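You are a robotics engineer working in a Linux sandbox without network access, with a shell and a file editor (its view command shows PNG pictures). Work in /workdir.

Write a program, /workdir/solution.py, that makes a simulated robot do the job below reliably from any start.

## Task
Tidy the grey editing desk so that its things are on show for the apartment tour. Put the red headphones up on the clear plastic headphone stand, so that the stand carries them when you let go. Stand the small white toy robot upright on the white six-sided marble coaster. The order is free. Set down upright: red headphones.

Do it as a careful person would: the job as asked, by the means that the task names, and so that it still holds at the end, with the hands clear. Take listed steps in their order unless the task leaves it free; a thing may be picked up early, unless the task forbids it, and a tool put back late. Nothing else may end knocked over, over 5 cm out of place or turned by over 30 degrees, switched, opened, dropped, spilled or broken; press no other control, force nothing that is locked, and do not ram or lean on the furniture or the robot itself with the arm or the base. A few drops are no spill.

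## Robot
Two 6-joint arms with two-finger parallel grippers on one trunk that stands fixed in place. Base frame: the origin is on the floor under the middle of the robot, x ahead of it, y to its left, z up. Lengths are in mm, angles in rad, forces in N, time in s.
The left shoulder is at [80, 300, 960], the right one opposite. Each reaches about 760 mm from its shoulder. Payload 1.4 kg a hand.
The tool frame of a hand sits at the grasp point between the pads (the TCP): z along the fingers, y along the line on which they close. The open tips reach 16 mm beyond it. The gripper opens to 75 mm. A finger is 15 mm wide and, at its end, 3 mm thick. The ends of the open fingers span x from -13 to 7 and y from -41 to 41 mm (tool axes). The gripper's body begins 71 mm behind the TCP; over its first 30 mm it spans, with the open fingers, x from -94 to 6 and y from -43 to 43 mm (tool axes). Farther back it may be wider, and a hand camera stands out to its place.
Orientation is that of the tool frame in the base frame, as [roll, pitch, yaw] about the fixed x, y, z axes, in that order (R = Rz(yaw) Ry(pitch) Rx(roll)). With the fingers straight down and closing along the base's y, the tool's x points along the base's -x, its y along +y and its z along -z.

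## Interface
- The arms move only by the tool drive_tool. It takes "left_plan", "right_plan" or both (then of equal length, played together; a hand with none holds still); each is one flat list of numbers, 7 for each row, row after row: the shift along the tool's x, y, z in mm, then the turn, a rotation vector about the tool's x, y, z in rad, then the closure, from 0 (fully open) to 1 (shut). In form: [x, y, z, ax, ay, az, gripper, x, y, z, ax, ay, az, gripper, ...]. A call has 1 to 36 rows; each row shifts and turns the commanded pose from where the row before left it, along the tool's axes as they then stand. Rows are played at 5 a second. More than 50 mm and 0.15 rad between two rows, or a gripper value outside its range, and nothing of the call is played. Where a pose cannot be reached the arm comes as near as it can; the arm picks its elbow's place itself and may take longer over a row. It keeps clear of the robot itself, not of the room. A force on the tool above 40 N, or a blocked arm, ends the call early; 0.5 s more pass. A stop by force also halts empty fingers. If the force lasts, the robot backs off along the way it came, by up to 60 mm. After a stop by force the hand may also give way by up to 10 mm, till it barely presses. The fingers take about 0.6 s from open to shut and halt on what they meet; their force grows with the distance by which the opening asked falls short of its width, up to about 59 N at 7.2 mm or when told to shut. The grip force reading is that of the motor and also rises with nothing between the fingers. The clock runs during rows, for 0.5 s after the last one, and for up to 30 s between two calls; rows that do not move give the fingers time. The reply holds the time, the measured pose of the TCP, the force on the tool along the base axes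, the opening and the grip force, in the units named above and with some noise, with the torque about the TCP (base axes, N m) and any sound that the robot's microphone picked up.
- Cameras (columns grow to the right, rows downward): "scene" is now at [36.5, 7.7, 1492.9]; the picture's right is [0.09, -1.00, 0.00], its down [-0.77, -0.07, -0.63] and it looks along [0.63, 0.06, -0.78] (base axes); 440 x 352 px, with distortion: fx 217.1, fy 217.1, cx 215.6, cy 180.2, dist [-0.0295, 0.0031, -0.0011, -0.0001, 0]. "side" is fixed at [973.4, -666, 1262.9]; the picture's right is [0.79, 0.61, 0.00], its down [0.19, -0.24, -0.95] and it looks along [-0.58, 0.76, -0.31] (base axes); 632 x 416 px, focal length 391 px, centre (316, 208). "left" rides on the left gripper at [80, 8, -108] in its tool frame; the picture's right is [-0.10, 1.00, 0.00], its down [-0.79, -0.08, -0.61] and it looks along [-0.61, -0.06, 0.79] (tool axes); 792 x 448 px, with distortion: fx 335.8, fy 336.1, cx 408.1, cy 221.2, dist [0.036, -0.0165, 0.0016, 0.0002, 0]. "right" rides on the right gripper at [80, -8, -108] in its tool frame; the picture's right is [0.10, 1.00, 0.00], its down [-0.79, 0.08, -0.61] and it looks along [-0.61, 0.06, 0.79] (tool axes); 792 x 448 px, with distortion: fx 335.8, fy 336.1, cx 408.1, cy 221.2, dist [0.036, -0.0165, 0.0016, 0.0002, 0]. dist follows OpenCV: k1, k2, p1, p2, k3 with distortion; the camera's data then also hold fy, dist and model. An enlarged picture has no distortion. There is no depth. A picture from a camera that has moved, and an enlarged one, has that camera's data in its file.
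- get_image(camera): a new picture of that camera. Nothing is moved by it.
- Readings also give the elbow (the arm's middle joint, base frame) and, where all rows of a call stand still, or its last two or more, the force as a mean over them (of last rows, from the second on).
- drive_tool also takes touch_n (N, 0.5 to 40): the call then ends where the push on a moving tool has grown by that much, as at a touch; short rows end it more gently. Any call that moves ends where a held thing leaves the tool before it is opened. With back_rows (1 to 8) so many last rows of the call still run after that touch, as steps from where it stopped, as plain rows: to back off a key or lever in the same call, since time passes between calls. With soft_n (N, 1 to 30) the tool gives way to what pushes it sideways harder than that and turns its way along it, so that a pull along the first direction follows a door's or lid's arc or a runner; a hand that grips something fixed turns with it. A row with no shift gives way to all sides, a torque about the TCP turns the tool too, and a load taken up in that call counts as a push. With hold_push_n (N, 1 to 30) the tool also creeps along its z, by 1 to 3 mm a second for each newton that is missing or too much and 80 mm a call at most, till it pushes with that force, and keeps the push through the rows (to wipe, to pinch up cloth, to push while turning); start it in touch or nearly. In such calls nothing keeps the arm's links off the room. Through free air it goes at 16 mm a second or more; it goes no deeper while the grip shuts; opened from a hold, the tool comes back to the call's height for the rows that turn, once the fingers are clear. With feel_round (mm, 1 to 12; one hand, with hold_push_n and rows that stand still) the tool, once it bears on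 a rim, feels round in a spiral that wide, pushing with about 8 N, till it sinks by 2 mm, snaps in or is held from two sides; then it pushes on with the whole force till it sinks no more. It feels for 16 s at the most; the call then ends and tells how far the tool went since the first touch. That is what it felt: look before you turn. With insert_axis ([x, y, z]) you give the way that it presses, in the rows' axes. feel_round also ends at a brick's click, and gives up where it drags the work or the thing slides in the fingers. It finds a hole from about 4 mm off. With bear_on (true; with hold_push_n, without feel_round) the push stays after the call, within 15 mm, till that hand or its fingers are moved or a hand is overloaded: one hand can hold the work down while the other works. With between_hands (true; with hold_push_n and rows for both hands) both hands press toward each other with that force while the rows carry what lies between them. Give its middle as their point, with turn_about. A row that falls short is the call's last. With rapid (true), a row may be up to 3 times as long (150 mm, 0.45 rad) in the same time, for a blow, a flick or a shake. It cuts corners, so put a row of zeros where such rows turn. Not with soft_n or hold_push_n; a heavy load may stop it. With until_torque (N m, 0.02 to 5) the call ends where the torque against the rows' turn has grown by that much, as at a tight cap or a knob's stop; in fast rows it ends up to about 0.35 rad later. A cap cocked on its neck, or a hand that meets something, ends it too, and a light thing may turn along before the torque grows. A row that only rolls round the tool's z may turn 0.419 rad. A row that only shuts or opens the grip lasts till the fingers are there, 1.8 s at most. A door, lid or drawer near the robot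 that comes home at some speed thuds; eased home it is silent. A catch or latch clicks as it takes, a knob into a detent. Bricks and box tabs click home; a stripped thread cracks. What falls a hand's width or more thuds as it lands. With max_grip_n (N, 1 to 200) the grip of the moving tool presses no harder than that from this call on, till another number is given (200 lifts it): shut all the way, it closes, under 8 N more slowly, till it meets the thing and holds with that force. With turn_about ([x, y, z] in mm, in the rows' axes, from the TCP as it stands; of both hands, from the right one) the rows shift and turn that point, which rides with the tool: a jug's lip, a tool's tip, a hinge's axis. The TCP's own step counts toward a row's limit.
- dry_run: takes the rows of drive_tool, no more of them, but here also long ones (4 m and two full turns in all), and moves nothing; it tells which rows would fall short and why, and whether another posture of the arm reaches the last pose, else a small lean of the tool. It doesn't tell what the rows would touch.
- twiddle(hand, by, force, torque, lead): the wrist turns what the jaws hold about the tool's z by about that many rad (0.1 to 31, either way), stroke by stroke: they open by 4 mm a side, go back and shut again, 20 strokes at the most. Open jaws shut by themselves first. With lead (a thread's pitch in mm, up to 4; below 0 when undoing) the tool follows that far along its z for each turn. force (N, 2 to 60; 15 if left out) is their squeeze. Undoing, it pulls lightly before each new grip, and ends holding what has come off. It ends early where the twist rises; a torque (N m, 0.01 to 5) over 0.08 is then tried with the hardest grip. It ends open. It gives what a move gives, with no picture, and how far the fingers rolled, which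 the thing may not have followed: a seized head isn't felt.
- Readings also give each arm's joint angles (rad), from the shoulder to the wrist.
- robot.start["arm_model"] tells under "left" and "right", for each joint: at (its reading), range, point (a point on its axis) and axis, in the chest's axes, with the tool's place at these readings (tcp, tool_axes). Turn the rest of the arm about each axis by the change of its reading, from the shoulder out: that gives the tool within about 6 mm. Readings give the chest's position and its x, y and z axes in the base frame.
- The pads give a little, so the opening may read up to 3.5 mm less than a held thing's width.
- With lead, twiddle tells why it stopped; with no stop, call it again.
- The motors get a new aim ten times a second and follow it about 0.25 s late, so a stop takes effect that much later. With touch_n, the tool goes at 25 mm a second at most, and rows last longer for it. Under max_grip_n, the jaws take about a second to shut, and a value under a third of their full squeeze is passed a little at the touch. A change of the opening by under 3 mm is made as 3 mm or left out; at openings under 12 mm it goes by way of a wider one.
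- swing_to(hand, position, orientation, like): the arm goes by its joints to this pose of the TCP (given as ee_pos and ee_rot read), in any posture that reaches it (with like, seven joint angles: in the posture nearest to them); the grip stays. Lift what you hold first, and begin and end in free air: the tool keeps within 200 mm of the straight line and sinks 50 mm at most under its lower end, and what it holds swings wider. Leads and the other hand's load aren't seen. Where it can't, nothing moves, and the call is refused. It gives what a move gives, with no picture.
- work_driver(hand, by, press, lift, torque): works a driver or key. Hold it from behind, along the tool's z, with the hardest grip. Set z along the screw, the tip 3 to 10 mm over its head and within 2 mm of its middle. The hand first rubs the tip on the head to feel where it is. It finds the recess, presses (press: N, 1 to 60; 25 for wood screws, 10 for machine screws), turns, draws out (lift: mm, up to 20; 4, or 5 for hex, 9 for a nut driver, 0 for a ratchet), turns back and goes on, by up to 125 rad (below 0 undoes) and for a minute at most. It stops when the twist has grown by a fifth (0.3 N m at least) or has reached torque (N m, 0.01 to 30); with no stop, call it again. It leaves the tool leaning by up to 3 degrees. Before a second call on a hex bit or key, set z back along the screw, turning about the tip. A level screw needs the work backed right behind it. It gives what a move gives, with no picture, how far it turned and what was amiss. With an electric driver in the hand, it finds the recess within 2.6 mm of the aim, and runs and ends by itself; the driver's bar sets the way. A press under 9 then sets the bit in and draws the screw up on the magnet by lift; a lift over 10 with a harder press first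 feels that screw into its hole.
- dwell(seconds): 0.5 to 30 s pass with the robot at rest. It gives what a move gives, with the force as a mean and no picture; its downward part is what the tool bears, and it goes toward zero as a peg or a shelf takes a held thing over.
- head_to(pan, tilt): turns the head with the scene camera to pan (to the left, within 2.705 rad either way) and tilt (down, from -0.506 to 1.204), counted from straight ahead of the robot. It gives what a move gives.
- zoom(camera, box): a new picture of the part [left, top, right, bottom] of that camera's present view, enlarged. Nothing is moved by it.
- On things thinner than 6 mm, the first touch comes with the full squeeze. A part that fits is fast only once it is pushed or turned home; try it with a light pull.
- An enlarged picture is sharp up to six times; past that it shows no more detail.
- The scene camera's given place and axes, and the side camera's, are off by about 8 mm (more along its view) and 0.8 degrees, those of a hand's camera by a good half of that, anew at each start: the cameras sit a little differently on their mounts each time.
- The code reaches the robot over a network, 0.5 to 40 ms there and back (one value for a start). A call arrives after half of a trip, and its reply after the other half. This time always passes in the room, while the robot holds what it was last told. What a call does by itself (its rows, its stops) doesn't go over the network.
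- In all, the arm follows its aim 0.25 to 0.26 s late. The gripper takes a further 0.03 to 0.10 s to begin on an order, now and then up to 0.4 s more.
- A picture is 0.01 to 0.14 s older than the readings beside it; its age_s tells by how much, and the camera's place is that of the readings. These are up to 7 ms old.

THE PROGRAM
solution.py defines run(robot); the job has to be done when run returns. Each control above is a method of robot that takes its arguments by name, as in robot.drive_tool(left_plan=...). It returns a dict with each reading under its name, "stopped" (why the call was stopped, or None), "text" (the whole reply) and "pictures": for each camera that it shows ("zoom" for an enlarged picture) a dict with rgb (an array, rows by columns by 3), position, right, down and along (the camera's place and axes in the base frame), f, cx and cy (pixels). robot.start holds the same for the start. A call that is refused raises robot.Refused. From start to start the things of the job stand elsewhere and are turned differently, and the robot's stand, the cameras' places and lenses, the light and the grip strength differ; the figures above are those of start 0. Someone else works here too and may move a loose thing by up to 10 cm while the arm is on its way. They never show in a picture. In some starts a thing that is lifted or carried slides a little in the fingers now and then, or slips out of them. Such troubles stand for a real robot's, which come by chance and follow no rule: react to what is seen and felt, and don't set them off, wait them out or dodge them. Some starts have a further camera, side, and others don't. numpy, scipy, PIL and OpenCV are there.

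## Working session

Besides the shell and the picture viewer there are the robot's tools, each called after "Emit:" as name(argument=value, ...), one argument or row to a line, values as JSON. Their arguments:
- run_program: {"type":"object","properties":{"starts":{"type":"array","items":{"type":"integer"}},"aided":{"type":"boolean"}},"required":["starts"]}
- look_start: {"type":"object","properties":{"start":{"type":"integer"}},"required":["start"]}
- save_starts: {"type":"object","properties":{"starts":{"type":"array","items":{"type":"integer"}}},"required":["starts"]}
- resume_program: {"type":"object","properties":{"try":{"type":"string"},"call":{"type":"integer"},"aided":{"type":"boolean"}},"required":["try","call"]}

Start 0 reads:
time_s: 0.0
left_ee_pos: [398.3, 300.5, 886.4]
left_ee_rot: [-3.135, 0.007, -3.14]
left_ft_force: [-0.5, -0.3, -0.5]
left_moment: [0.03, 0.0, -0.02]
left_finger_gap: 75.1
left_grasp_force: 0.1
left_joint angles: [-0.005, 0.464, 0.0, 1.623, 1.047, 1.564, -0.003]
left_elbow: [198.0, 300.8, 1196.0]
right_ee_pos: [398.5, -300.4, 885.5]
right_ee_rot: [-3.136, 0.008, -3.133]
right_ft_force: [-0.6, -0.6, -0.9]
right_moment: [-0.03, 0.01, 0.01]
right_finger_gap: 75.1
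right_grasp_force: 0.1
right_joint angles: [0.003, 0.464, 0.0, 1.628, 1.042, 1.576, -0.005]
right_elbow: [197.9, -300.0, 1195.9]
chest position: [0.1, -0.1, 960.1]
chest axes: [[1.0, 0.0, 0.0], [0.0, 1.0, 0.0], [0.0, 0.0, 1.0]]
head pan, tilt: [0.093, 0.888]
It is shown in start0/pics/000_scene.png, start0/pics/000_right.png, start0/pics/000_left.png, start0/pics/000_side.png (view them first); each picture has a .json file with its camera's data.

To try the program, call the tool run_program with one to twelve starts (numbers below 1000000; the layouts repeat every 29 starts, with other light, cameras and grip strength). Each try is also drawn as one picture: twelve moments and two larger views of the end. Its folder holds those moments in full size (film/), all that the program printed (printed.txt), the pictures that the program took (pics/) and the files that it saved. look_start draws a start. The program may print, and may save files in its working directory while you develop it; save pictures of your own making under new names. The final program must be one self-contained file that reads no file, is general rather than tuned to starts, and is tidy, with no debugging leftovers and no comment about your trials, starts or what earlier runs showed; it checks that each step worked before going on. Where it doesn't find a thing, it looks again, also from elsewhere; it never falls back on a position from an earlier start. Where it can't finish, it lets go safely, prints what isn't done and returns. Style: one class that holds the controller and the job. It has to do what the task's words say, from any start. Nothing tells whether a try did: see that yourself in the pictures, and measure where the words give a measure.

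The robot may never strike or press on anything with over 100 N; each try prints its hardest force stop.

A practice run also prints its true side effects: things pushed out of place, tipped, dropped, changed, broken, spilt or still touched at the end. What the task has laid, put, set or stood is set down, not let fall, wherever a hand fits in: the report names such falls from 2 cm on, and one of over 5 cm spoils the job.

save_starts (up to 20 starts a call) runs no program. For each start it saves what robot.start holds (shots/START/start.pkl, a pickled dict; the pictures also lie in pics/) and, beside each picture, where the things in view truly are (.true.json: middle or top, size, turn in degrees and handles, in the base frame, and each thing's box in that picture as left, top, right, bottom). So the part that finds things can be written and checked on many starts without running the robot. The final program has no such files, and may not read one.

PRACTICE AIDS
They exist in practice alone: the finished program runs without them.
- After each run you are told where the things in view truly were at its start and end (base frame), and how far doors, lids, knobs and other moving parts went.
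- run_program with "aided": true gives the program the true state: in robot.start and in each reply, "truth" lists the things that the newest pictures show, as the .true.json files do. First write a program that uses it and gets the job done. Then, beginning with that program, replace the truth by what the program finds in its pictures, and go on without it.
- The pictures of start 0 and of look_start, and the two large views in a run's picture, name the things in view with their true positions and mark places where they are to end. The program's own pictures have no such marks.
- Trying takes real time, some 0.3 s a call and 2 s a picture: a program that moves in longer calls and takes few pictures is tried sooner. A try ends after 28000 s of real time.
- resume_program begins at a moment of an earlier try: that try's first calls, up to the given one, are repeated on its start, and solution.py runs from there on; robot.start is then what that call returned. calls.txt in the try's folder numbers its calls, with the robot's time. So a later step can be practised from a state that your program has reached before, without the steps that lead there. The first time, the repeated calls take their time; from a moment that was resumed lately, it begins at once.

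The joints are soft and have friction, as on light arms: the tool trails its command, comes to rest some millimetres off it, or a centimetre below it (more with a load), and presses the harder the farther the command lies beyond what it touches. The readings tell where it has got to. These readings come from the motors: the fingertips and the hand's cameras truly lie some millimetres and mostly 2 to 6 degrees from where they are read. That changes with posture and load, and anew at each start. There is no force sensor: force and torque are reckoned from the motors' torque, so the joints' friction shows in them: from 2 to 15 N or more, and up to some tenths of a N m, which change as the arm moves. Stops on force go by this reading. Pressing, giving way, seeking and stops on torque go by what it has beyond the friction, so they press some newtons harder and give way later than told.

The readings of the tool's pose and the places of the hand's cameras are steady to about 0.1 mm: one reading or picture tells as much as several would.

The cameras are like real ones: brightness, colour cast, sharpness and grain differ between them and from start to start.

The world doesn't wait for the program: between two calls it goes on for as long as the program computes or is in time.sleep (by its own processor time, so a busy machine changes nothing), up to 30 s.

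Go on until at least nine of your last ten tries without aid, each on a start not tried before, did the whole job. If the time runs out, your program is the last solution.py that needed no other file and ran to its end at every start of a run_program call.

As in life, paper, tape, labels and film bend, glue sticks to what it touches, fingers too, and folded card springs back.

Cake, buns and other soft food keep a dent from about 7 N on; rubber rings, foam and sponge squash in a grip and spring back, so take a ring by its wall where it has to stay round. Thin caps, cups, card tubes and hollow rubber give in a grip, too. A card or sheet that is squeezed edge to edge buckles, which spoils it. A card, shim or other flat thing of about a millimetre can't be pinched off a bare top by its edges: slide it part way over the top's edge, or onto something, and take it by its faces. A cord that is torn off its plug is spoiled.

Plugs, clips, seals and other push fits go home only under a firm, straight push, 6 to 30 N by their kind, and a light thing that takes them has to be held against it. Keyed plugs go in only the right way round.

```bash
cd /workdir; ls -laR . | head -50; for f in start0/pics/*.json; do echo $f; cat $f; echo; done; nproc; free -g; python3 -V; pip list 2>/dev/null
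```

```text
.:
total 16
drwxr-xr-x  4 agent agent 4096 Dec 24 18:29 .
drwxr-xr-x 22 root  root  4096 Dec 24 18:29 ..
drwxr-xr-x  2 agent agent 4096 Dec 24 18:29 pics
drwxr-xr-x  3 agent agent 4096 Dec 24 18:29 start0

./pics:
total 8
drwxr-xr-x 2 agent agent 4096 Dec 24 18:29 .
drwxr-xr-x 4 agent agent 4096 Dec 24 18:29 ..

./start0:
total 12
drwxr-xr-x 3 agent agent 4096 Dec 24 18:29 .
drwxr-xr-x 4 agent agent 4096 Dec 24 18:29 ..
drwxr-xr-x 2 agent agent 4096 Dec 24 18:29 pics

./start0/pics:
total 1512
drwxr-xr-x 2 agent agent   4096 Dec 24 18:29 .
drwxr-xr-x 3 agent agent   4096 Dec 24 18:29 ..
-rw-r--r-- 1 agent agent    274 Jan  1  1970 000_left.json
-rw-r--r-- 1 agent agent 420059 Jan  1  1970 000_left.png
-rw-r--r-- 1 agent agent    274 Jan  1  1970 000_right.json
-rw-r--r-- 1 agent agent 427129 Jan  1  1970 000_right.png
-rw-r--r-- 1 agent agent    273 Jan  1  1970 000_scene.json
-rw-r--r-- 1 agent agent 283935 Jan  1  1970 000_scene.png
-rw-r--r-- 1 agent agent    196 Jan  1  1970 000_side.json
-rw-r--r-- 1 agent agent 384690 Jan  1  1970 000_side.png
start0/pics/000_left.json
{"position": [317.6, 309.1, 993.2], "right": [0.0947, 0.9955, -0.0066], "down": [0.7832, -0.0704, 0.6177], "along": [0.6145, -0.0637, -0.7864], "f": 335.8, "cx": 408.1, "cy": 221.2, "fy": 336.1, "dist": [0.036, -0.0165, 0.0016, 0.0002, 0], "model": "radial", "age_s": 0.031}
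start0/pics/000_right.json
{"position": [318.1, -306.4, 993.0], "right": [-0.1061, 0.9944, -0.0065], "down": [0.7815, 0.0874, 0.6178], "along": [0.6149, 0.0605, -0.7863], "f": 335.8, "cx": 408.1, "cy": 221.2, "fy": 336.1, "dist": [0.036, -0.0165, 0.0016, 0.0002, 0], "model": "radial", "age_s": 0.027}
start0/pics/000_scene.json
{"position": [36.5, 7.7, 1492.9], "right": [0.0932, -0.9956, 0.0], "down": [-0.7722, -0.0723, -0.6312], "along": [0.6285, 0.0588, -0.7756], "f": 217.1, "cx": 215.6, "cy": 180.2, "fy": 217.1, "dist": [-0.0295, 0.0031, -0.0011, -0.0001, 0], "model": "radial", "age_s": 0.043}
start0/pics/000_side.json
{"position": [973.4, -666.0, 1262.9], "right": [0.7942, 0.6077, 0.0], "down": [0.1865, -0.2438, -0.9517], "along": [-0.5783, 0.7558, -0.3069], "f": 390.6, "cx": 316.0, "cy": 208.0, "age_s": 0.065}
2
               total        used        free      shared  buff/cache   available
Mem:               3           0           3           0           0           3
Swap:              0           0           0
Python 3.13.15
```

View /workdir/start0/pics/000_scene.png

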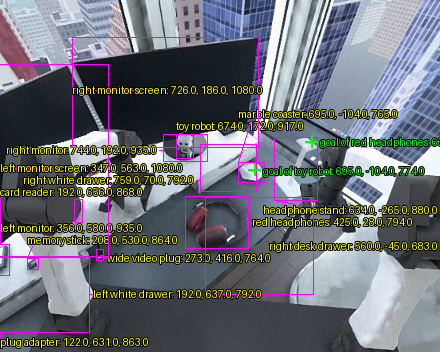

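View /workdir/start0/pics/000_side.png

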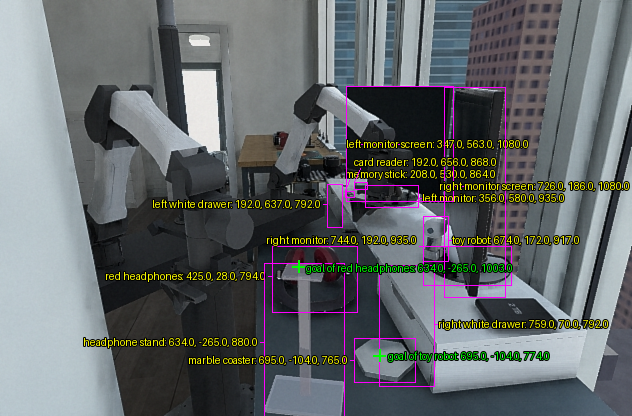

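View /workdir/start0/pics/000_left.png

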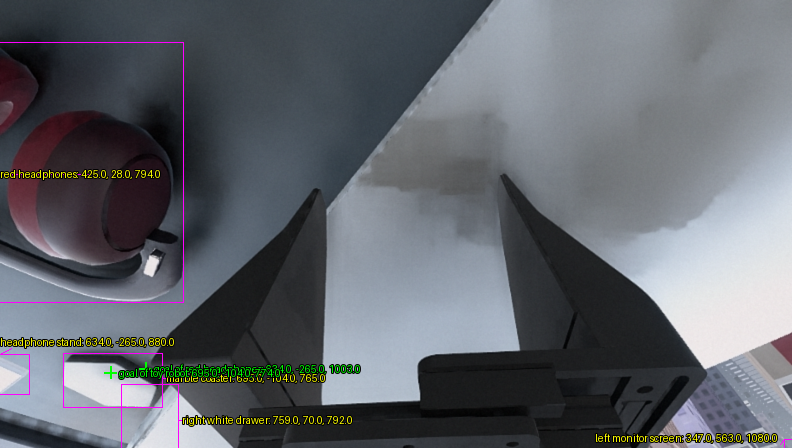

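View /workdir/start0/pics/000_right.png

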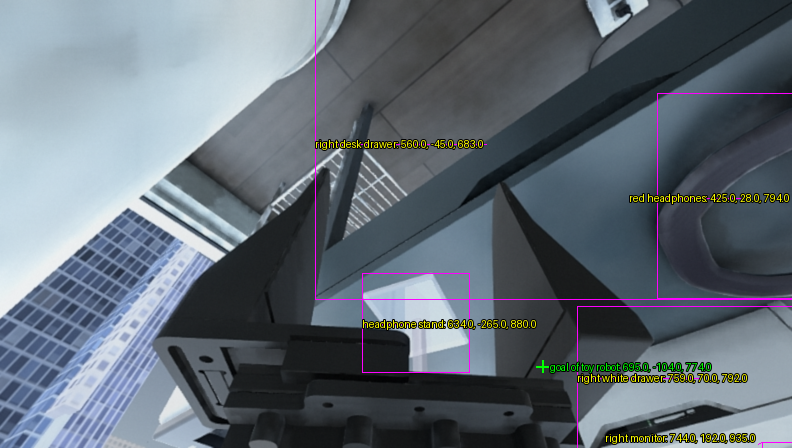

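Emit:
save_starts(
  starts=[0,1,2,3,4,5,6,7,8,9,10,11,12,13,14,15,16,17,18,19],
)

```text
shots/0: start.pkl, pics/000_scene.true.json, pics/000_right.true.json, pics/000_left.true.json, pics/000_side.true.json
shots/1: start.pkl, pics/000_scene.true.json, pics/000_right.true.json, pics/000_left.true.json, pics/000_side.true.json
shots/2: start.pkl, pics/000_scene.true.json, pics/000_right.true.json, pics/000_left.true.json, pics/000_side.true.json
shots/3: start.pkl, pics/000_scene.true.json, pics/000_right.true.json, pics/000_left.true.json, pics/000_side.true.json
shots/4: start.pkl, pics/000_scene.true.json, pics/000_right.true.json, pics/000_left.true.json, pics/000_side.true.json
shots/5: start.pkl, pics/000_scene.true.json, pics/000_right.true.json, pics/000_left.true.json, pics/000_side.true.json
shots/6: start.pkl, pics/000_scene.true.json, pics/000_right.true.json, pics/000_left.true.json, pics/000_side.true.json
shots/7: start.pkl, pics/000_scene.true.json, pics/000_right.true.json, pics/000_left.true.json, pics/000_side.true.json
shots/8: start.pkl, pics/000_scene.true.json, pics/000_right.true.json, pics/000_left.true.json, pics/000_side.true.json
shots/9: start.pkl, pics/000_scene.true.json, pics/000_right.true.json, pics/000_left.true.json, pics/000_side.true.json
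shots/10: start.pkl, pics/000_scene.true.json, pics/000_right.true.json, pics/000_left.true.json, pics/000_side.true.json
shots/11: start.pkl, pics/000_scene.true.json, pics/000_right.true.json, pics/000_left.true.json, pics/000_side.true.json
shots/12: start.pkl, pics/000_scene.true.json, pics/000_right.true.json, pics/000_left.true.json, pics/000_side.true.json
shots/13: start.pkl, pics/000_scene.true.json, pics/000_right.true.json, pics/000_left.true.json, pics/000_side.true.json
shots/14: start.pkl, pics/000_scene.true.json, pics/000_right.true.json, pics/000_left.true.json, pics/000_side.true.json
shots/15: start.pkl, pics/000_scene.true.json, pics/000_right.true.json, pics/000_left.true.json, pics/000_side.true.json
shots/16: start.pkl, pics/000_scene.true.json, pics/000_right.true.json, pics/000_left.true.json, pics/000_side.true.json
shots/17: start.pkl, pics/000_scene.true.json, pics/000_right.true.json, pics/000_left.true.json, pics/000_side.true.json
shots/18: start.pkl, pics/000_scene.true.json, pics/000_right.true.json, pics/000_left.true.json, pics/000_side.true.json
shots/19: start.pkl, pics/000_scene.true.json, pics/000_right.true.json, pics/000_left.true.json, pics/000_side.true.json
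```

Emit:
save_starts(
  starts=[20,21,22,23,24,25,26,27,28],
)

```text
shots/20: start.pkl, pics/000_scene.true.json, pics/000_right.true.json, pics/000_left.true.json, pics/000_side.true.json
shots/21: start.pkl, pics/000_scene.true.json, pics/000_right.true.json, pics/000_left.true.json, pics/000_side.true.json
shots/22: start.pkl, pics/000_scene.true.json, pics/000_right.true.json, pics/000_left.true.json, pics/000_side.true.json
shots/23: start.pkl, pics/000_scene.true.json, pics/000_right.true.json, pics/000_left.true.json, pics/000_side.true.json
shots/24: start.pkl, pics/000_scene.true.json, pics/000_right.true.json, pics/000_left.true.json, pics/000_side.true.json
shots/25: start.pkl, pics/000_scene.true.json, pics/000_right.true.json, pics/000_left.true.json, pics/000_side.true.json
shots/26: start.pkl, pics/000_scene.true.json, pics/000_right.true.json, pics/000_left.true.json, pics/000_side.true.json
shots/27: start.pkl, pics/000_scene.true.json, pics/000_right.true.json, pics/000_left.true.json, pics/000_side.true.json
shots/28: start.pkl, pics/000_scene.true.json, pics/000_right.true.json, pics/000_left.true.json, pics/000_side.true.json
```

```bash
cd /workdir; cat > summ.py <<'E'
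import pickle,json,glob,numpy as np
for s in range(29):
    d=pickle.load(open(f'shots/{s}/start.pkl','rb'))
    T={}
    for f in glob.glob(f'shots/{s}/pics/*.true.json'):
        for t in json.load(open(f))['things']: T[t['name']]=t
    print(s,list(d['pictures']),d['head pan, tilt'],d['left_ee_pos'],d['right_ee_pos'],d['chest position'])
    for n in ['red headphones','headphone stand','toy robot','marble coaster','right monitor','left monitor']:
        t=T.get(n)
        if t: print('    ',n,t['centre'],t['size'],t['yaw'],t['tilt'],t['foot_top_z'])
        else: print('    ',n,'NONE')
    print('     others',[(n,T[n]['centre']) for n in T if n not in ['red headphones','headphone stand','toy robot','marble coaster','right monitor','left monitor'] and 'size' in T[n]])
E
python3 summ.py
```

```text
0 ['scene', 'right', 'left', 'side'] [0.093, 0.888] [398.3, 300.5, 886.4] [398.5, -300.4, 885.5] [0.1, -0.1, 960.1]
     red headphones [425.0, 28.0, 794.0] [198.0, 89.0, 218.0] 45.0 101 [730.0, 858.0]
     headphone stand [634.0, -265.0, 880.0] [124.0, 80.0, 240.0] -151.0 0 [760.0, 1000.0]
     toy robot [674.0, 172.0, 917.0] [66.0, 42.0, 96.0] -93.0 0 [869.0, 965.0]
     marble coaster [695.0, -104.0, 765.0] [115.0, 100.0, 11.0] 142.0 0 [760.0, 771.0]
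     right monitor [744.0, 192.0, 935.0] [192.0, 192.0, 151.0] -66.0 0 [860.0, 1011.0]
     left monitor [356.0, 580.0, 935.0] [192.0, 192.0, 151.0] -26.0 0 [860.0, 1011.0]
     others [('wide video plug', [273.0, 416.0, 764.0]), ('memory stick', [208.0, 530.0, 864.0]), ('card reader', [192.0, 656.0, 868.0]), ('plug adapter', [122.0, 631.0, 863.0])]
1 ['scene', 'right', 'left', 'side'] [-0.082, 0.965] [398.5, 303.0, 885.7] [397.9, -300.9, 884.7] [-0.0, 0.1, 959.9]
     red headphones [460.0, 63.0, 794.0] [198.0, 89.0, 218.0] 45.0 101 [730.0, 858.0]
     headphone stand [660.0, -215.0, 880.0] [124.0, 80.0, 240.0] -68.0 0 [760.0, 1000.0]
     toy robot [709.0, 207.0, 917.0] [66.0, 42.0, 96.0] -93.0 0 [869.0, 965.0]
     marble coaster [566.0, -80.0, 765.0] [115.0, 100.0, 11.0] 61.0 0 [760.0, 771.0]
     right monitor [779.0, 228.0, 935.0] [192.0, 192.0, 151.0] -66.0 0 [860.0, 1011.0]
     left monitor [392.0, 615.0, 935.0] [192.0, 192.0, 151.0] -26.0 0 [860.0, 1011.0]
     others [('power adapter', [507.0, 384.0, 771.0]), ('wide video plug', [308.0, 451.0, 764.0]), ('card reader', [228.0, 692.0, 868.0])]
2 ['scene', 'right', 'left', 'side'] [-0.18, 0.911] [393.7, 299.4, 892.2] [396.6, -297.8, 884.4] [0.1, -0.1, 960.1]
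     red headphones [425.0, 28.0, 794.0] [198.0, 89.0, 218.0] 45.0 101 [730.0, 858.0]
     headphone stand [751.0, -223.0, 880.0] [124.0, 80.0, 240.0] -1.0 0 [760.0, 1000.0]
     toy robot [674.0, 172.0, 917.0] [66.0, 42.0, 96.0] -93.0 0 [869.0, 965.0]
     marble coaster [648.0, -78.0, 765.0] [115.0, 100.0, 11.0] 26.0 0 [760.0, 771.0]
     right monitor [744.0, 192.0, 935.0] [192.0, 192.0, 151.0] -66.0 0 [860.0, 1011.0]
     left monitor [356.0, 580.0, 935.0] [192.0, 192.0, 151.0] -26.0 0 [860.0, 1011.0]
     others [('wide video plug', [273.0, 416.0, 764.0]), ('card reader', [192.0, 656.0, 868.0])]
3 ['scene', 'right', 'left', 'side'] [-0.18, 0.937] [397.2, 301.1, 886.8] [398.5, -299.9, 885.5] [0.0, 0.1, 959.9]
     red headphones [460.0, -7.0, 794.0] [198.0, 89.0, 218.0] 45.0 101 [730.0, 858.0]
     headphone stand [793.0, -255.0, 880.0] [124.0, 80.0, 240.0] 108.0 0 [760.0, 1000.0]
     toy robot [709.0, 136.0, 917.0] [66.0, 42.0, 96.0] -93.0 0 [869.0, 965.0]
     marble coaster [599.0, -214.0, 765.0] [115.0, 100.0, 11.0] 138.0 0 [760.0, 771.0]
     right monitor [779.0, 157.0, 935.0] [192.0, 192.0, 151.0] -66.0 0 [860.0, 1011.0]
     left monitor [392.0, 544.0, 935.0] [192.0, 192.0, 151.0] -26.0 0 [860.0, 1011.0]
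     others [('wide video plug', [308.0, 380.0, 764.0]), ('memory stick', [244.0, 495.0, 864.0])]
4 ['scene', 'right', 'left', 'side'] [0.068, 0.906] [394.7, 300.6, 888.3] [397.7, -297.6, 884.4] [-0.1, 0.2, 960.0]
     red headphones [460.0, 63.0, 794.0] [198.0, 89.0, 218.0] 45.0 101 [730.0, 858.0]
     headphone stand [676.0, -272.0, 880.0] [124.0, 80.0, 240.0] 105.0 0 [760.0, 1000.0]
     toy robot [709.0, 207.0, 917.0] [66.0, 42.0, 96.0] -93.0 0 [869.0, 965.0]
     marble coaster [655.0, -56.0, 765.0] [115.0, 100.0, 11.0] -74.0 0 [760.0, 771.0]
     right monitor [779.0, 228.0, 935.0] [192.0, 192.0, 151.0] -66.0 0 [860.0, 1011.0]
     left monitor [392.0, 615.0, 935.0] [192.0, 192.0, 151.0] -26.0 0 [860.0, 1011.0]
     others [('wide video plug', [308.0, 451.0, 764.0]), ('card reader', [228.0, 692.0, 868.0]), ('plug adapter', [157.0, 666.0, 863.0])]
5 ['scene', 'right', 'left', 'side'] [-0.065, 0.775] [396.9, 298.9, 885.3] [397.9, -299.3, 884.6] [0.1, -0.0, 959.8]
     red headphones [495.0, 28.0, 794.0] [198.0, 89.0, 218.0] 45.0 101 [730.0, 858.0]
     headphone stand [792.0, -249.0, 880.0] [124.0, 80.0, 240.0] 131.0 0 [760.0, 1000.0]
     toy robot [745.0, 172.0, 917.0] [66.0, 42.0, 96.0] -93.0 0 [869.0, 965.0]
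     marble coaster [622.0, -130.0, 765.0] [115.0, 100.0, 11.0] 119.0 0 [760.0, 771.0]
     right monitor [815.0, 192.0, 935.0] [192.0, 192.0, 151.0] -66.0 0 [860.0, 1011.0]
     left monitor [427.0, 580.0, 935.0] [192.0, 192.0, 151.0] -26.0 0 [860.0, 1011.0]
     others [('wide video plug', [344.0, 416.0, 764.0]), ('card reader', [263.0, 656.0, 868.0]), ('plug adapter', [193.0, 631.0, 863.0])]
6 ['scene', 'right', 'left', 'side'] [-0.307, 0.899] [397.9, 302.9, 884.8] [398.2, -301.3, 884.3] [0.1, 0.1, 960.2]
     red headphones [425.0, 28.0, 794.0] [198.0, 89.0, 218.0] 45.0 101 [730.0, 858.0]
     headphone stand [690.0, -279.0, 880.0] [124.0, 80.0, 240.0] -18.0 0 [760.0, 1000.0]
     toy robot [674.0, 172.0, 917.0] [66.0, 42.0, 96.0] -93.0 0 [869.0, 965.0]
     marble coaster [643.0, -89.0, 765.0] [115.0, 100.0, 11.0] 140.0 0 [760.0, 771.0]
     right monitor [744.0, 192.0, 935.0] [192.0, 192.0, 151.0] -66.0 0 [860.0, 1011.0]
     left monitor [356.0, 580.0, 935.0] [192.0, 192.0, 151.0] -26.0 0 [860.0, 1011.0]
     others [('wide video plug', [273.0, 416.0, 764.0]), ('memory stick', [208.0, 530.0, 864.0])]
7 ['scene', 'right', 'left', 'side'] [-0.005, 0.922] [396.9, 302.6, 884.9] [397.0, -301.2, 884.3] [-0.0, -0.1, 960.0]
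     red headphones [425.0, 28.0, 794.0] [198.0, 89.0, 218.0] 45.0 101 [730.0, 858.0]
     headphone stand [734.0, -180.0, 880.0] [124.0, 80.0, 240.0] -131.0 0 [760.0, 1000.0]
     toy robot [674.0, 172.0, 917.0] [66.0, 42.0, 96.0] -93.0 0 [869.0, 965.0]
     marble coaster [571.0, -121.0, 765.0] [115.0, 100.0, 11.0] -101.0 0 [760.0, 771.0]
     right monitor [744.0, 192.0, 935.0] [192.0, 192.0, 151.0] -66.0 0 [860.0, 1011.0]
     left monitor [356.0, 580.0, 935.0] [192.0, 192.0, 151.0] -26.0 0 [860.0, 1011.0]
     others [('wide video plug', [273.0, 416.0, 764.0]), ('memory stick', [208.0, 530.0, 864.0]), ('card reader', [192.0, 656.0, 868.0]), ('plug adapter', [122.0, 631.0, 863.0])]
8 ['scene', 'right', 'left', 'side'] [-0.038, 0.888] [397.9, 299.5, 885.0] [397.9, -303.6, 884.5] [-0.2, 0.1, 960.2]
     red headphones [425.0, 28.0, 794.0] [198.0, 89.0, 218.0] 45.0 101 [730.0, 858.0]
     headphone stand [643.0, -308.0, 880.0] [124.0, 80.0, 240.0] -38.0 0 [760.0, 1000.0]
     toy robot [674.0, 172.0, 917.0] [66.0, 42.0, 96.0] -93.0 0 [869.0, 965.0]
     marble coaster [619.0, -76.0, 765.0] [115.0, 100.0, 11.0] 152.0 0 [760.0, 771.0]
     right monitor [744.0, 192.0, 935.0] [192.0, 192.0, 151.0] -66.0 0 [860.0, 1011.0]
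     left monitor [356.0, 580.0, 935.0] [192.0, 192.0, 151.0] -26.0 0 [860.0, 1011.0]
     others [('wide video plug', [273.0, 416.0, 764.0]), ('memory stick', [208.0, 530.0, 864.0]), ('card reader', [192.0, 656.0, 868.0]), ('plug adapter', [122.0, 631.0, 863.0])]
9 ['scene', 'right', 'left', 'side'] [-0.045, 0.981] [396.3, 299.7, 887.8] [398.3, -300.2, 884.1] [0.2, 0.1, 960.0]
     red headphones [425.0, 28.0, 794.0] [198.0, 89.0, 218.0] 45.0 101 [730.0, 858.0]
     headphone stand [721.0, -250.0, 880.0] [124.0, 80.0, 240.0] 62.0 0 [760.0, 1000.0]
     toy robot [674.0, 172.0, 917.0] [66.0, 42.0, 96.0] -93.0 0 [869.0, 965.0]
     marble coaster [584.0, -122.0, 765.0] [115.0, 100.0, 11.0] 136.0 0 [760.0, 771.0]
     right monitor [744.0, 192.0, 935.0] [192.0, 192.0, 151.0] -66.0 0 [860.0, 1011.0]
     left monitor [356.0, 580.0, 935.0] [192.0, 192.0, 151.0] -26.0 0 [860.0, 1011.0]
     others [('wide video plug', [273.0, 416.0, 764.0]), ('memory stick', [208.0, 530.0, 864.0]), ('card reader', [192.0, 656.0, 868.0])]
10 ['scene', 'right', 'left', 'side'] [0.143, 0.887] [396.1, 302.5, 886.2] [397.6, -301.7, 884.6] [-0.0, 0.0, 959.9]
     red headphones [425.0, 28.0, 794.0] [198.0, 89.0, 218.0] 45.0 101 [730.0, 858.0]
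     headphone stand [740.0, -257.0, 880.0] [124.0, 80.0, 240.0] -121.0 0 [760.0, 1000.0]
     toy robot [674.0, 172.0, 917.0] [66.0, 42.0, 96.0] -93.0 0 [869.0, 965.0]
     marble coaster [536.0, -134.0, 765.0] [115.0, 100.0, 11.0] 176.0 0 [760.0, 771.0]
     right monitor [744.0, 192.0, 935.0] [192.0, 192.0, 151.0] -66.0 0 [860.0, 1011.0]
     left monitor [356.0, 580.0, 935.0] [192.0, 192.0, 151.0] -26.0 0 [860.0, 1011.0]
     others [('power adapter', [472.0, 348.0, 771.0]), ('wide video plug', [273.0, 416.0, 764.0]), ('memory stick', [208.0, 530.0, 864.0])]
11 ['scene', 'right', 'left', 'side'] [0.202, 0.972] [396.5, 297.6, 886.0] [396.9, -298.8, 884.6] [-0.0, 0.2, 960.0]
     red headphones [460.0, 63.0, 794.0] [198.0, 89.0, 218.0] 45.0 101 [730.0, 858.0]
     headphone stand [744.0, -250.0, 880.0] [124.0, 80.0, 240.0] 101.0 0 [760.0, 1000.0]
     toy robot [709.0, 207.0, 917.0] [66.0, 42.0, 96.0] -93.0 0 [869.0, 965.0]
     marble coaster [619.0, -107.0, 765.0] [115.0, 100.0, 11.0] -34.0 0 [760.0, 771.0]
     right monitor [779.0, 228.0, 935.0] [192.0, 192.0, 151.0] -66.0 0 [860.0, 1011.0]
     left monitor [392.0, 615.0, 935.0] [192.0, 192.0, 151.0] -26.0 0 [860.0, 1011.0]
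     others [('wide video plug', [308.0, 451.0, 764.0]), ('memory stick', [244.0, 565.0, 864.0]), ('card reader', [228.0, 692.0, 868.0])]
12 ['scene', 'right', 'left', 'side'] [0.202, 1.011] [398.8, 299.8, 885.7] [398.8, -298.6, 884.7] [0.1, -0.0, 959.9]
     red headphones [425.0, 28.0, 794.0] [198.0, 89.0, 218.0] 45.0 101 [730.0, 858.0]
     headphone stand [757.0, -217.0, 880.0] [124.0, 80.0, 240.0] -36.0 0 [760.0, 1000.0]
     toy robot [674.0, 172.0, 917.0] [66.0, 42.0, 96.0] -93.0 0 [869.0, 965.0]
     marble coaster [571.0, -125.0, 765.0] [115.0, 100.0, 11.0] -7.0 0 [760.0, 771.0]
     right monitor [744.0, 192.0, 935.0] [192.0, 192.0, 151.0] -66.0 0 [860.0, 1011.0]
     left monitor [356.0, 580.0, 935.0] [192.0, 192.0, 151.0] -26.0 0 [860.0, 1011.0]
     others [('wide video plug', [273.0, 416.0, 764.0]), ('memory stick', [208.0, 530.0, 864.0]), ('card reader', [192.0, 656.0, 868.0]), ('plug adapter', [122.0, 631.0, 863.0])]
13 ['scene', 'right', 'left', 'side'] [-0.096, 0.895] [398.1, 301.6, 884.6] [396.7, -297.7, 884.1] [-0.1, 0.0, 959.9]
     red headphones [425.0, 28.0, 794.0] [198.0, 89.0, 218.0] 45.0 101 [730.0, 858.0]
     headphone stand [711.0, -250.0, 880.0] [124.0, 80.0, 240.0] 104.0 0 [760.0, 1000.0]
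     toy robot [674.0, 172.0, 917.0] [66.0, 42.0, 96.0] -93.0 0 [869.0, 965.0]
     marble coaster [624.0, -105.0, 765.0] [115.0, 100.0, 11.0] 52.0 0 [760.0, 771.0]
     right monitor [744.0, 192.0, 935.0] [192.0, 192.0, 151.0] -66.0 0 [860.0, 1011.0]
     left monitor [356.0, 580.0, 935.0] [192.0, 192.0, 151.0] -26.0 0 [860.0, 1011.0]
     others [('wide video plug', [273.0, 416.0, 764.0]), ('memory stick', [208.0, 530.0, 864.0]), ('card reader', [192.0, 656.0, 868.0])]
14 ['scene', 'right', 'left', 'side'] [-0.22, 0.848] [397.4, 296.8, 886.6] [398.2, -299.9, 885.7] [0.0, 0.2, 959.8]
     red headphones [425.0, 28.0, 794.0] [198.0, 89.0, 218.0] 45.0 101 [730.0, 858.0]
     headphone stand [618.0, -242.0, 880.0] [124.0, 80.0, 240.0] -24.0 0 [760.0, 1000.0]
     toy robot [674.0, 172.0, 917.0] [66.0, 42.0, 96.0] -93.0 0 [869.0, 965.0]
     marble coaster [673.0, -92.0, 765.0] [115.0, 100.0, 11.0] -12.0 0 [760.0, 771.0]
     right monitor [744.0, 192.0, 935.0] [192.0, 192.0, 151.0] -66.0 0 [860.0, 1011.0]
     left monitor [356.0, 580.0, 935.0] [192.0, 192.0, 151.0] -26.0 0 [860.0, 1011.0]
     others [('power adapter', [472.0, 348.0, 771.0]), ('wide video plug', [273.0, 416.0, 764.0]), ('memory stick', [208.0, 530.0, 864.0]), ('card reader', [192.0, 656.0, 868.0])]
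15 ['scene', 'right', 'left', 'side'] [0.038, 0.909] [397.7, 299.9, 885.0] [396.0, -301.2, 884.3] [-0.0, 0.1, 960.0]
     red headphones [460.0, 63.0, 794.0] [198.0, 89.0, 218.0] 45.0 101 [730.0, 858.0]
     headphone stand [733.0, -235.0, 880.0] [124.0, 80.0, 240.0] 45.0 0 [760.0, 1000.0]
     toy robot [709.0, 207.0, 917.0] [66.0, 42.0, 96.0] -93.0 0 [869.0, 965.0]
     marble coaster [652.0, -95.0, 765.0] [115.0, 100.0, 11.0] -134.0 0 [760.0, 771.0]
     right monitor [779.0, 228.0, 935.0] [192.0, 192.0, 151.0] -66.0 0 [860.0, 1011.0]
     left monitor [392.0, 615.0, 935.0] [192.0, 192.0, 151.0] -26.0 0 [860.0, 1011.0]
     others [('wide video plug', [308.0, 451.0, 764.0]), ('memory stick', [244.0, 565.0, 864.0]), ('card reader', [228.0, 692.0, 868.0])]
16 ['scene', 'right', 'left', 'side'] [0.037, 0.897] [397.7, 299.7, 887.0] [397.8, -299.9, 885.6] [0.2, -0.1, 959.9]
     red headphones [425.0, 28.0, 794.0] [198.0, 89.0, 218.0] 45.0 101 [730.0, 858.0]
     headphone stand [754.0, -190.0, 880.0] [124.0, 80.0, 240.0] 141.0 0 [760.0, 1000.0]
     toy robot [674.0, 172.0, 917.0] [66.0, 42.0, 96.0] -93.0 0 [869.0, 965.0]
     marble coaster [626.0, -66.0, 765.0] [115.0, 100.0, 11.0] -58.0 0 [760.0, 771.0]
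     right monitor [744.0, 192.0, 935.0] [192.0, 192.0, 151.0] -66.0 0 [860.0, 1011.0]
     left monitor [356.0, 580.0, 935.0] [192.0, 192.0, 151.0] -26.0 0 [860.0, 1011.0]
     others [('wide video plug', [273.0, 416.0, 764.0]), ('memory stick', [208.0, 530.0, 864.0]), ('card reader', [192.0, 656.0, 868.0]), ('plug adapter', [122.0, 631.0, 863.0])]
17 ['scene', 'right', 'left', 'side'] [-0.077, 0.88] [397.4, 300.2, 885.5] [397.1, -301.8, 884.4] [0.1, -0.1, 960.1]
     red headphones [460.0, -7.0, 794.0] [198.0, 89.0, 218.0] 45.0 101 [730.0, 858.0]
     headphone stand [754.0, -236.0, 880.0] [124.0, 80.0, 240.0] 27.0 0 [760.0, 1000.0]
     toy robot [709.0, 136.0, 917.0] [66.0, 42.0, 96.0] -93.0 0 [869.0, 965.0]
     marble coaster [581.0, -183.0, 765.0] [115.0, 100.0, 11.0] 127.0 0 [760.0, 771.0]
     right monitor NONE
     left monitor [392.0, 544.0, 935.0] [192.0, 192.0, 151.0] -26.0 0 [860.0, 1011.0]
     others [('wide video plug', [308.0, 380.0, 764.0]), ('power adapter', [507.0, 313.0, 771.0]), ('memory stick', [244.0, 495.0, 864.0]), ('card reader', [228.0, 621.0, 868.0])]
18 ['scene', 'right', 'left', 'side'] [0.124, 0.895] [397.5, 300.5, 885.1] [396.5, -300.4, 884.5] [0.1, -0.2, 960.0]
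     red headphones [425.0, 28.0, 794.0] [198.0, 89.0, 218.0] 45.0 101 [730.0, 858.0]
     headphone stand [692.0, -216.0, 880.0] [124.0, 80.0, 240.0] -22.0 0 [760.0, 1000.0]
     toy robot [674.0, 172.0, 917.0] [66.0, 42.0, 96.0] -93.0 0 [869.0, 965.0]
     marble coaster [588.0, -102.0, 765.0] [115.0, 100.0, 11.0] -127.0 0 [760.0, 771.0]
     right monitor [744.0, 192.0, 935.0] [192.0, 192.0, 151.0] -66.0 0 [860.0, 1011.0]
     left monitor [356.0, 580.0, 935.0] [192.0, 192.0, 151.0] -26.0 0 [860.0, 1011.0]
     others [('wide video plug', [273.0, 416.0, 764.0]), ('memory stick', [208.0, 530.0, 864.0]), ('card reader', [192.0, 656.0, 868.0])]
19 ['scene', 'right', 'left', 'side'] [0.021, 0.962] [396.7, 300.1, 885.9] [396.8, -300.6, 885.0] [-0.1, -0.1, 960.1]
     red headphones [460.0, -7.0, 794.0] [198.0, 89.0, 218.0] 45.0 101 [730.0, 858.0]
     headphone stand [757.0, -323.0, 880.0] [124.0, 80.0, 240.0] 64.0 0 [760.0, 1000.0]
     toy robot [709.0, 136.0, 917.0] [66.0, 42.0, 96.0] -93.0 0 [869.0, 965.0]
     marble coaster [694.0, -150.0, 765.0] [115.0, 100.0, 11.0] 177.0 0 [760.0, 771.0]
     right monitor [779.0, 157.0, 935.0] [192.0, 192.0, 151.0] -66.0 0 [860.0, 1011.0]
     left monitor [392.0, 544.0, 935.0] [192.0, 192.0, 151.0] -26.0 0 [860.0, 1011.0]
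     others [('wide video plug', [308.0, 380.0, 764.0]), ('card reader', [228.0, 621.0, 868.0]), ('plug adapter', [157.0, 595.0, 863.0])]
20 ['scene', 'right', 'left', 'side'] [-0.007, 0.941] [394.0, 299.3, 888.5] [397.8, -301.8, 884.4] [-0.0, -0.0, 959.9]
     red headphones [460.0, -7.0, 794.0] [198.0, 89.0, 218.0] 45.0 101 [730.0, 858.0]
     headphone stand [797.0, -272.0, 880.0] [124.0, 80.0, 240.0] -171.0 0 [760.0, 1000.0]
     toy robot [709.0, 136.0, 917.0] [66.0, 42.0, 96.0] -93.0 0 [869.0, 965.0]
     marble coaster [640.0, -185.0, 765.0] [115.0, 100.0, 11.0] 124.0 0 [760.0, 771.0]
     right monitor [779.0, 157.0, 935.0] [192.0, 192.0, 151.0] -66.0 0 [860.0, 1011.0]
     left monitor [392.0, 544.0, 935.0] [192.0, 192.0, 151.0] -26.0 0 [860.0, 1011.0]
     others [('wide video plug', [308.0, 380.0, 764.0]), ('memory stick', [244.0, 495.0, 864.0]), ('card reader', [228.0, 621.0, 868.0])]
21 ['scene', 'right', 'left', 'side'] [-0.22, 0.913] [398.1, 302.6, 885.9] [397.6, -299.6, 884.5] [-0.1, 0.1, 960.1]
     red headphones [460.0, -7.0, 794.0] [198.0, 89.0, 218.0] 45.0 101 [730.0, 858.0]
     headphone stand [717.0, -287.0, 880.0] [124.0, 80.0, 240.0] 172.0 0 [760.0, 1000.0]
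     toy robot [709.0, 136.0, 917.0] [66.0, 42.0, 96.0] -93.0 0 [869.0, 965.0]
     marble coaster [581.0, -151.0, 765.0] [115.0, 100.0, 11.0] -107.0 0 [760.0, 771.0]
     right monitor [779.0, 157.0, 935.0] [192.0, 192.0, 151.0] -66.0 0 [860.0, 1011.0]
     left monitor [392.0, 544.0, 935.0] [192.0, 192.0, 151.0] -26.0 0 [860.0, 1011.0]
     others [('wide video plug', [308.0, 380.0, 764.0]), ('memory stick', [244.0, 495.0, 864.0]), ('card reader', [228.0, 621.0, 868.0])]
22 ['scene', 'right', 'left', 'side'] [-0.126, 0.846] [397.0, 300.2, 885.6] [394.6, -300.0, 885.2] [-0.1, -0.1, 959.9]
     red headphones [495.0, 28.0, 794.0] [198.0, 89.0, 218.0] 45.0 101 [730.0, 858.0]
     headphone stand [742.0, -312.0, 880.0] [124.0, 80.0, 240.0] -89.0 0 [760.0, 1000.0]
     toy robot [745.0, 172.0, 917.0] [66.0, 42.0, 96.0] -93.0 0 [869.0, 965.0]
     marble coaster [670.0, -122.0, 765.0] [115.0, 100.0, 11.0] -74.0 0 [760.0, 771.0]
     right monitor [815.0, 192.0, 935.0] [192.0, 192.0, 151.0] -66.0 0 [860.0, 1011.0]
     left monitor [427.0, 580.0, 935.0] [192.0, 192.0, 151.0] -26.0 0 [860.0, 1011.0]
     others [('wide video plug', [344.0, 416.0, 764.0])]
23 ['scene', 'right', 'left', 'side'] [-0.105, 0.915] [399.0, 299.4, 884.4] [396.4, -300.8, 884.2] [-0.1, 0.0, 960.0]
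     red headphones [460.0, 63.0, 794.0] [198.0, 89.0, 218.0] 45.0 101 [730.0, 858.0]
     headphone stand [720.0, -284.0, 880.0] [124.0, 80.0, 240.0] 45.0 0 [760.0, 1000.0]
     toy robot [709.0, 207.0, 917.0] [66.0, 42.0, 96.0] -93.0 0 [869.0, 965.0]
     marble coaster [676.0, -27.0, 765.0] [115.0, 100.0, 11.0] 159.0 0 [760.0, 771.0]
     right monitor [779.0, 228.0, 935.0] [192.0, 192.0, 151.0] -66.0 0 [860.0, 1011.0]
     left monitor [392.0, 615.0, 935.0] [192.0, 192.0, 151.0] -26.0 0 [860.0, 1011.0]
     others [('wide video plug', [308.0, 451.0, 764.0]), ('memory stick', [244.0, 565.0, 864.0]), ('card reader', [228.0, 692.0, 868.0]), ('plug adapter', [157.0, 666.0, 863.0])]
24 ['scene', 'right', 'left', 'side'] [-0.147, 0.99] [397.0, 301.4, 885.6] [397.8, -297.2, 884.6] [0.1, -0.0, 960.1]
     red headphones [460.0, 63.0, 794.0] [198.0, 89.0, 218.0] 45.0 101 [730.0, 858.0]
     headphone stand [730.0, -194.0, 880.0] [124.0, 80.0, 240.0] -11.0 0 [760.0, 1000.0]
     toy robot [709.0, 207.0, 917.0] [66.0, 42.0, 96.0] -93.0 0 [869.0, 965.0]
     marble coaster [668.0, -46.0, 765.0] [115.0, 100.0, 11.0] -43.0 0 [760.0, 771.0]
     right monitor [779.0, 228.0, 935.0] [192.0, 192.0, 151.0] -66.0 0 [860.0, 1011.0]
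     left monitor [392.0, 615.0, 935.0] [192.0, 192.0, 151.0] -26.0 0 [860.0, 1011.0]
     others [('wide video plug', [308.0, 451.0, 764.0]), ('memory stick', [244.0, 565.0, 864.0])]
25 ['scene', 'right', 'left', 'side'] [0.117, 0.826] [397.3, 302.6, 885.4] [397.7, -303.1, 884.3] [-0.1, -0.0, 960.1]
     red headphones [460.0, -7.0, 794.0] [198.0, 89.0, 218.0] 45.0 101 [730.0, 858.0]
     headphone stand [809.0, -249.0, 880.0] [124.0, 80.0, 240.0] -12.0 0 [760.0, 1000.0]
     toy robot [709.0, 136.0, 917.0] [66.0, 42.0, 96.0] -93.0 0 [869.0, 965.0]
     marble coaster [582.0, -177.0, 765.0] [115.0, 100.0, 11.0] -23.0 0 [760.0, 771.0]
     right monitor [779.0, 157.0, 935.0] [192.0, 192.0, 151.0] -66.0 0 [860.0, 1011.0]
     left monitor [392.0, 544.0, 935.0] [192.0, 192.0, 151.0] -26.0 0 [860.0, 1011.0]
     others [('wide video plug', [308.0, 380.0, 764.0]), ('card reader', [228.0, 621.0, 868.0]), ('plug adapter', [157.0, 595.0, 863.0])]
26 ['scene', 'right', 'left', 'side'] [-0.253, 1.018] [398.1, 301.4, 886.7] [397.6, -300.3, 885.3] [-0.0, -0.1, 960.0]
     red headphones [425.0, 28.0, 794.0] [198.0, 89.0, 218.0] 45.0 101 [730.0, 858.0]
     headphone stand [664.0, -298.0, 880.0] [124.0, 80.0, 240.0] 111.0 0 [760.0, 1000.0]
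     toy robot [674.0, 172.0, 917.0] [66.0, 42.0, 96.0] -93.0 0 [869.0, 965.0]
     marble coaster [594.0, -147.0, 765.0] [115.0, 100.0, 11.0] 35.0 0 [760.0, 771.0]
     right monitor [744.0, 192.0, 935.0] [192.0, 192.0, 151.0] -66.0 0 [860.0, 1011.0]
     left monitor [356.0, 580.0, 935.0] [192.0, 192.0, 151.0] -26.0 0 [860.0, 1011.0]
     others [('wide video plug', [273.0, 416.0, 764.0]), ('memory stick', [208.0, 530.0, 864.0]), ('card reader', [192.0, 656.0, 868.0]), ('plug adapter', [122.0, 631.0, 863.0])]
27 ['scene', 'right', 'left', 'side'] [0.11, 0.803] [397.7, 302.7, 885.9] [397.8, -301.2, 884.3] [-0.0, -0.1, 960.0]
     red headphones [425.0, 28.0, 794.0] [198.0, 89.0, 218.0] 45.0 101 [730.0, 858.0]
     headphone stand [802.0, -187.0, 880.0] [124.0, 80.0, 240.0] -146.0 0 [760.0, 1000.0]
     toy robot [674.0, 172.0, 917.0] [66.0, 42.0, 96.0] -93.0 0 [869.0, 965.0]
     marble coaster [574.0, -153.0, 765.0] [115.0, 100.0, 11.0] -19.0 0 [760.0, 771.0]
     right monitor [744.0, 192.0, 935.0] [192.0, 192.0, 151.0] -66.0 0 [860.0, 1011.0]
     left monitor [356.0, 580.0, 935.0] [192.0, 192.0, 151.0] -26.0 0 [860.0, 1011.0]
     others [('wide video plug', [273.0, 416.0, 764.0]), ('memory stick', [208.0, 530.0, 864.0]), ('card reader', [192.0, 656.0, 868.0]), ('plug adapter', [122.0, 631.0, 863.0])]
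28 ['scene', 'right', 'left', 'side'] [-0.117, 0.878] [399.5, 301.3, 885.2] [397.9, -300.4, 884.2] [-0.1, -0.0, 960.0]
     red headphones [425.0, 28.0, 794.0] [198.0, 89.0, 218.0] 45.0 101 [730.0, 858.0]
     headphone stand [804.0, -211.0, 880.0] [124.0, 80.0, 240.0] -114.0 0 [760.0, 1000.0]
     toy robot [674.0, 172.0, 917.0] [66.0, 42.0, 96.0] -93.0 0 [869.0, 965.0]
     marble coaster [599.0, -141.0, 765.0] [115.0, 100.0, 11.0] 51.0 0 [760.0, 771.0]
     right monitor [744.0, 192.0, 935.0] [192.0, 192.0, 151.0] -66.0 0 [860.0, 1011.0]
     left monitor [356.0, 580.0, 935.0] [192.0, 192.0, 151.0] -26.0 0 [860.0, 1011.0]
     others [('wide video plug', [273.0, 416.0, 764.0]), ('memory stick', [208.0, 530.0, 864.0]), ('card reader', [192.0, 656.0, 868.0])]
```

```bash
cd /workdir; mkdir -p v; cat > mont.py <<'E'
import sys,cv2,numpy as np
def mont(files,cols,out,scale=1.0,labels=None):
    ims=[cv2.imread(f) if isinstance(f,str) else f for f in files]
    ims=[cv2.resize(i,None,fx=scale,fy=scale,interpolation=cv2.INTER_CUBIC if scale>1 else cv2.INTER_AREA) for i in ims]
    h=max(i.shape[0] for i in ims);w=max(i.shape[1] for i in ims)
    rows=(len(ims)+cols-1)//cols
    M=np.zeros((rows*h,cols*w,3),np.uint8)
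    for k,i in enumerate(ims):
        r,c=divmod(k,cols);M[r*h:r*h+i.shape[0],c*w:c*w+i.shape[1]]=i
        if labels: cv2.putText(M,str(labels[k]),(c*w+4,r*h+16),cv2.FONT_HERSHEY_SIMPLEX,0.55,(0,255,255),2)
    cv2.imwrite(out,M)
if __name__=='__main__':
    mont(sys.argv[4:],int(sys.argv[2]),sys.argv[1],float(sys.argv[3]),[f.split('/')[-1][:-4] for f in sys.argv[4:]])
E
python3 -c "
from mont import *
mont([f'shots/{s}/pics/000_scene.png' for s in range(12)],4,'v/a.png',1,list(range(12)))
mont([f'shots/{s}/pics/000_scene.png' for s in range(12,29)],4,'v/b.png',1,list(range(12,29)))
mont([f'shots/{s}/pics/000_side.png' for s in range(9)],3,'v/c.png',1,list(range(9)))
"
```

```text
(no output)
```

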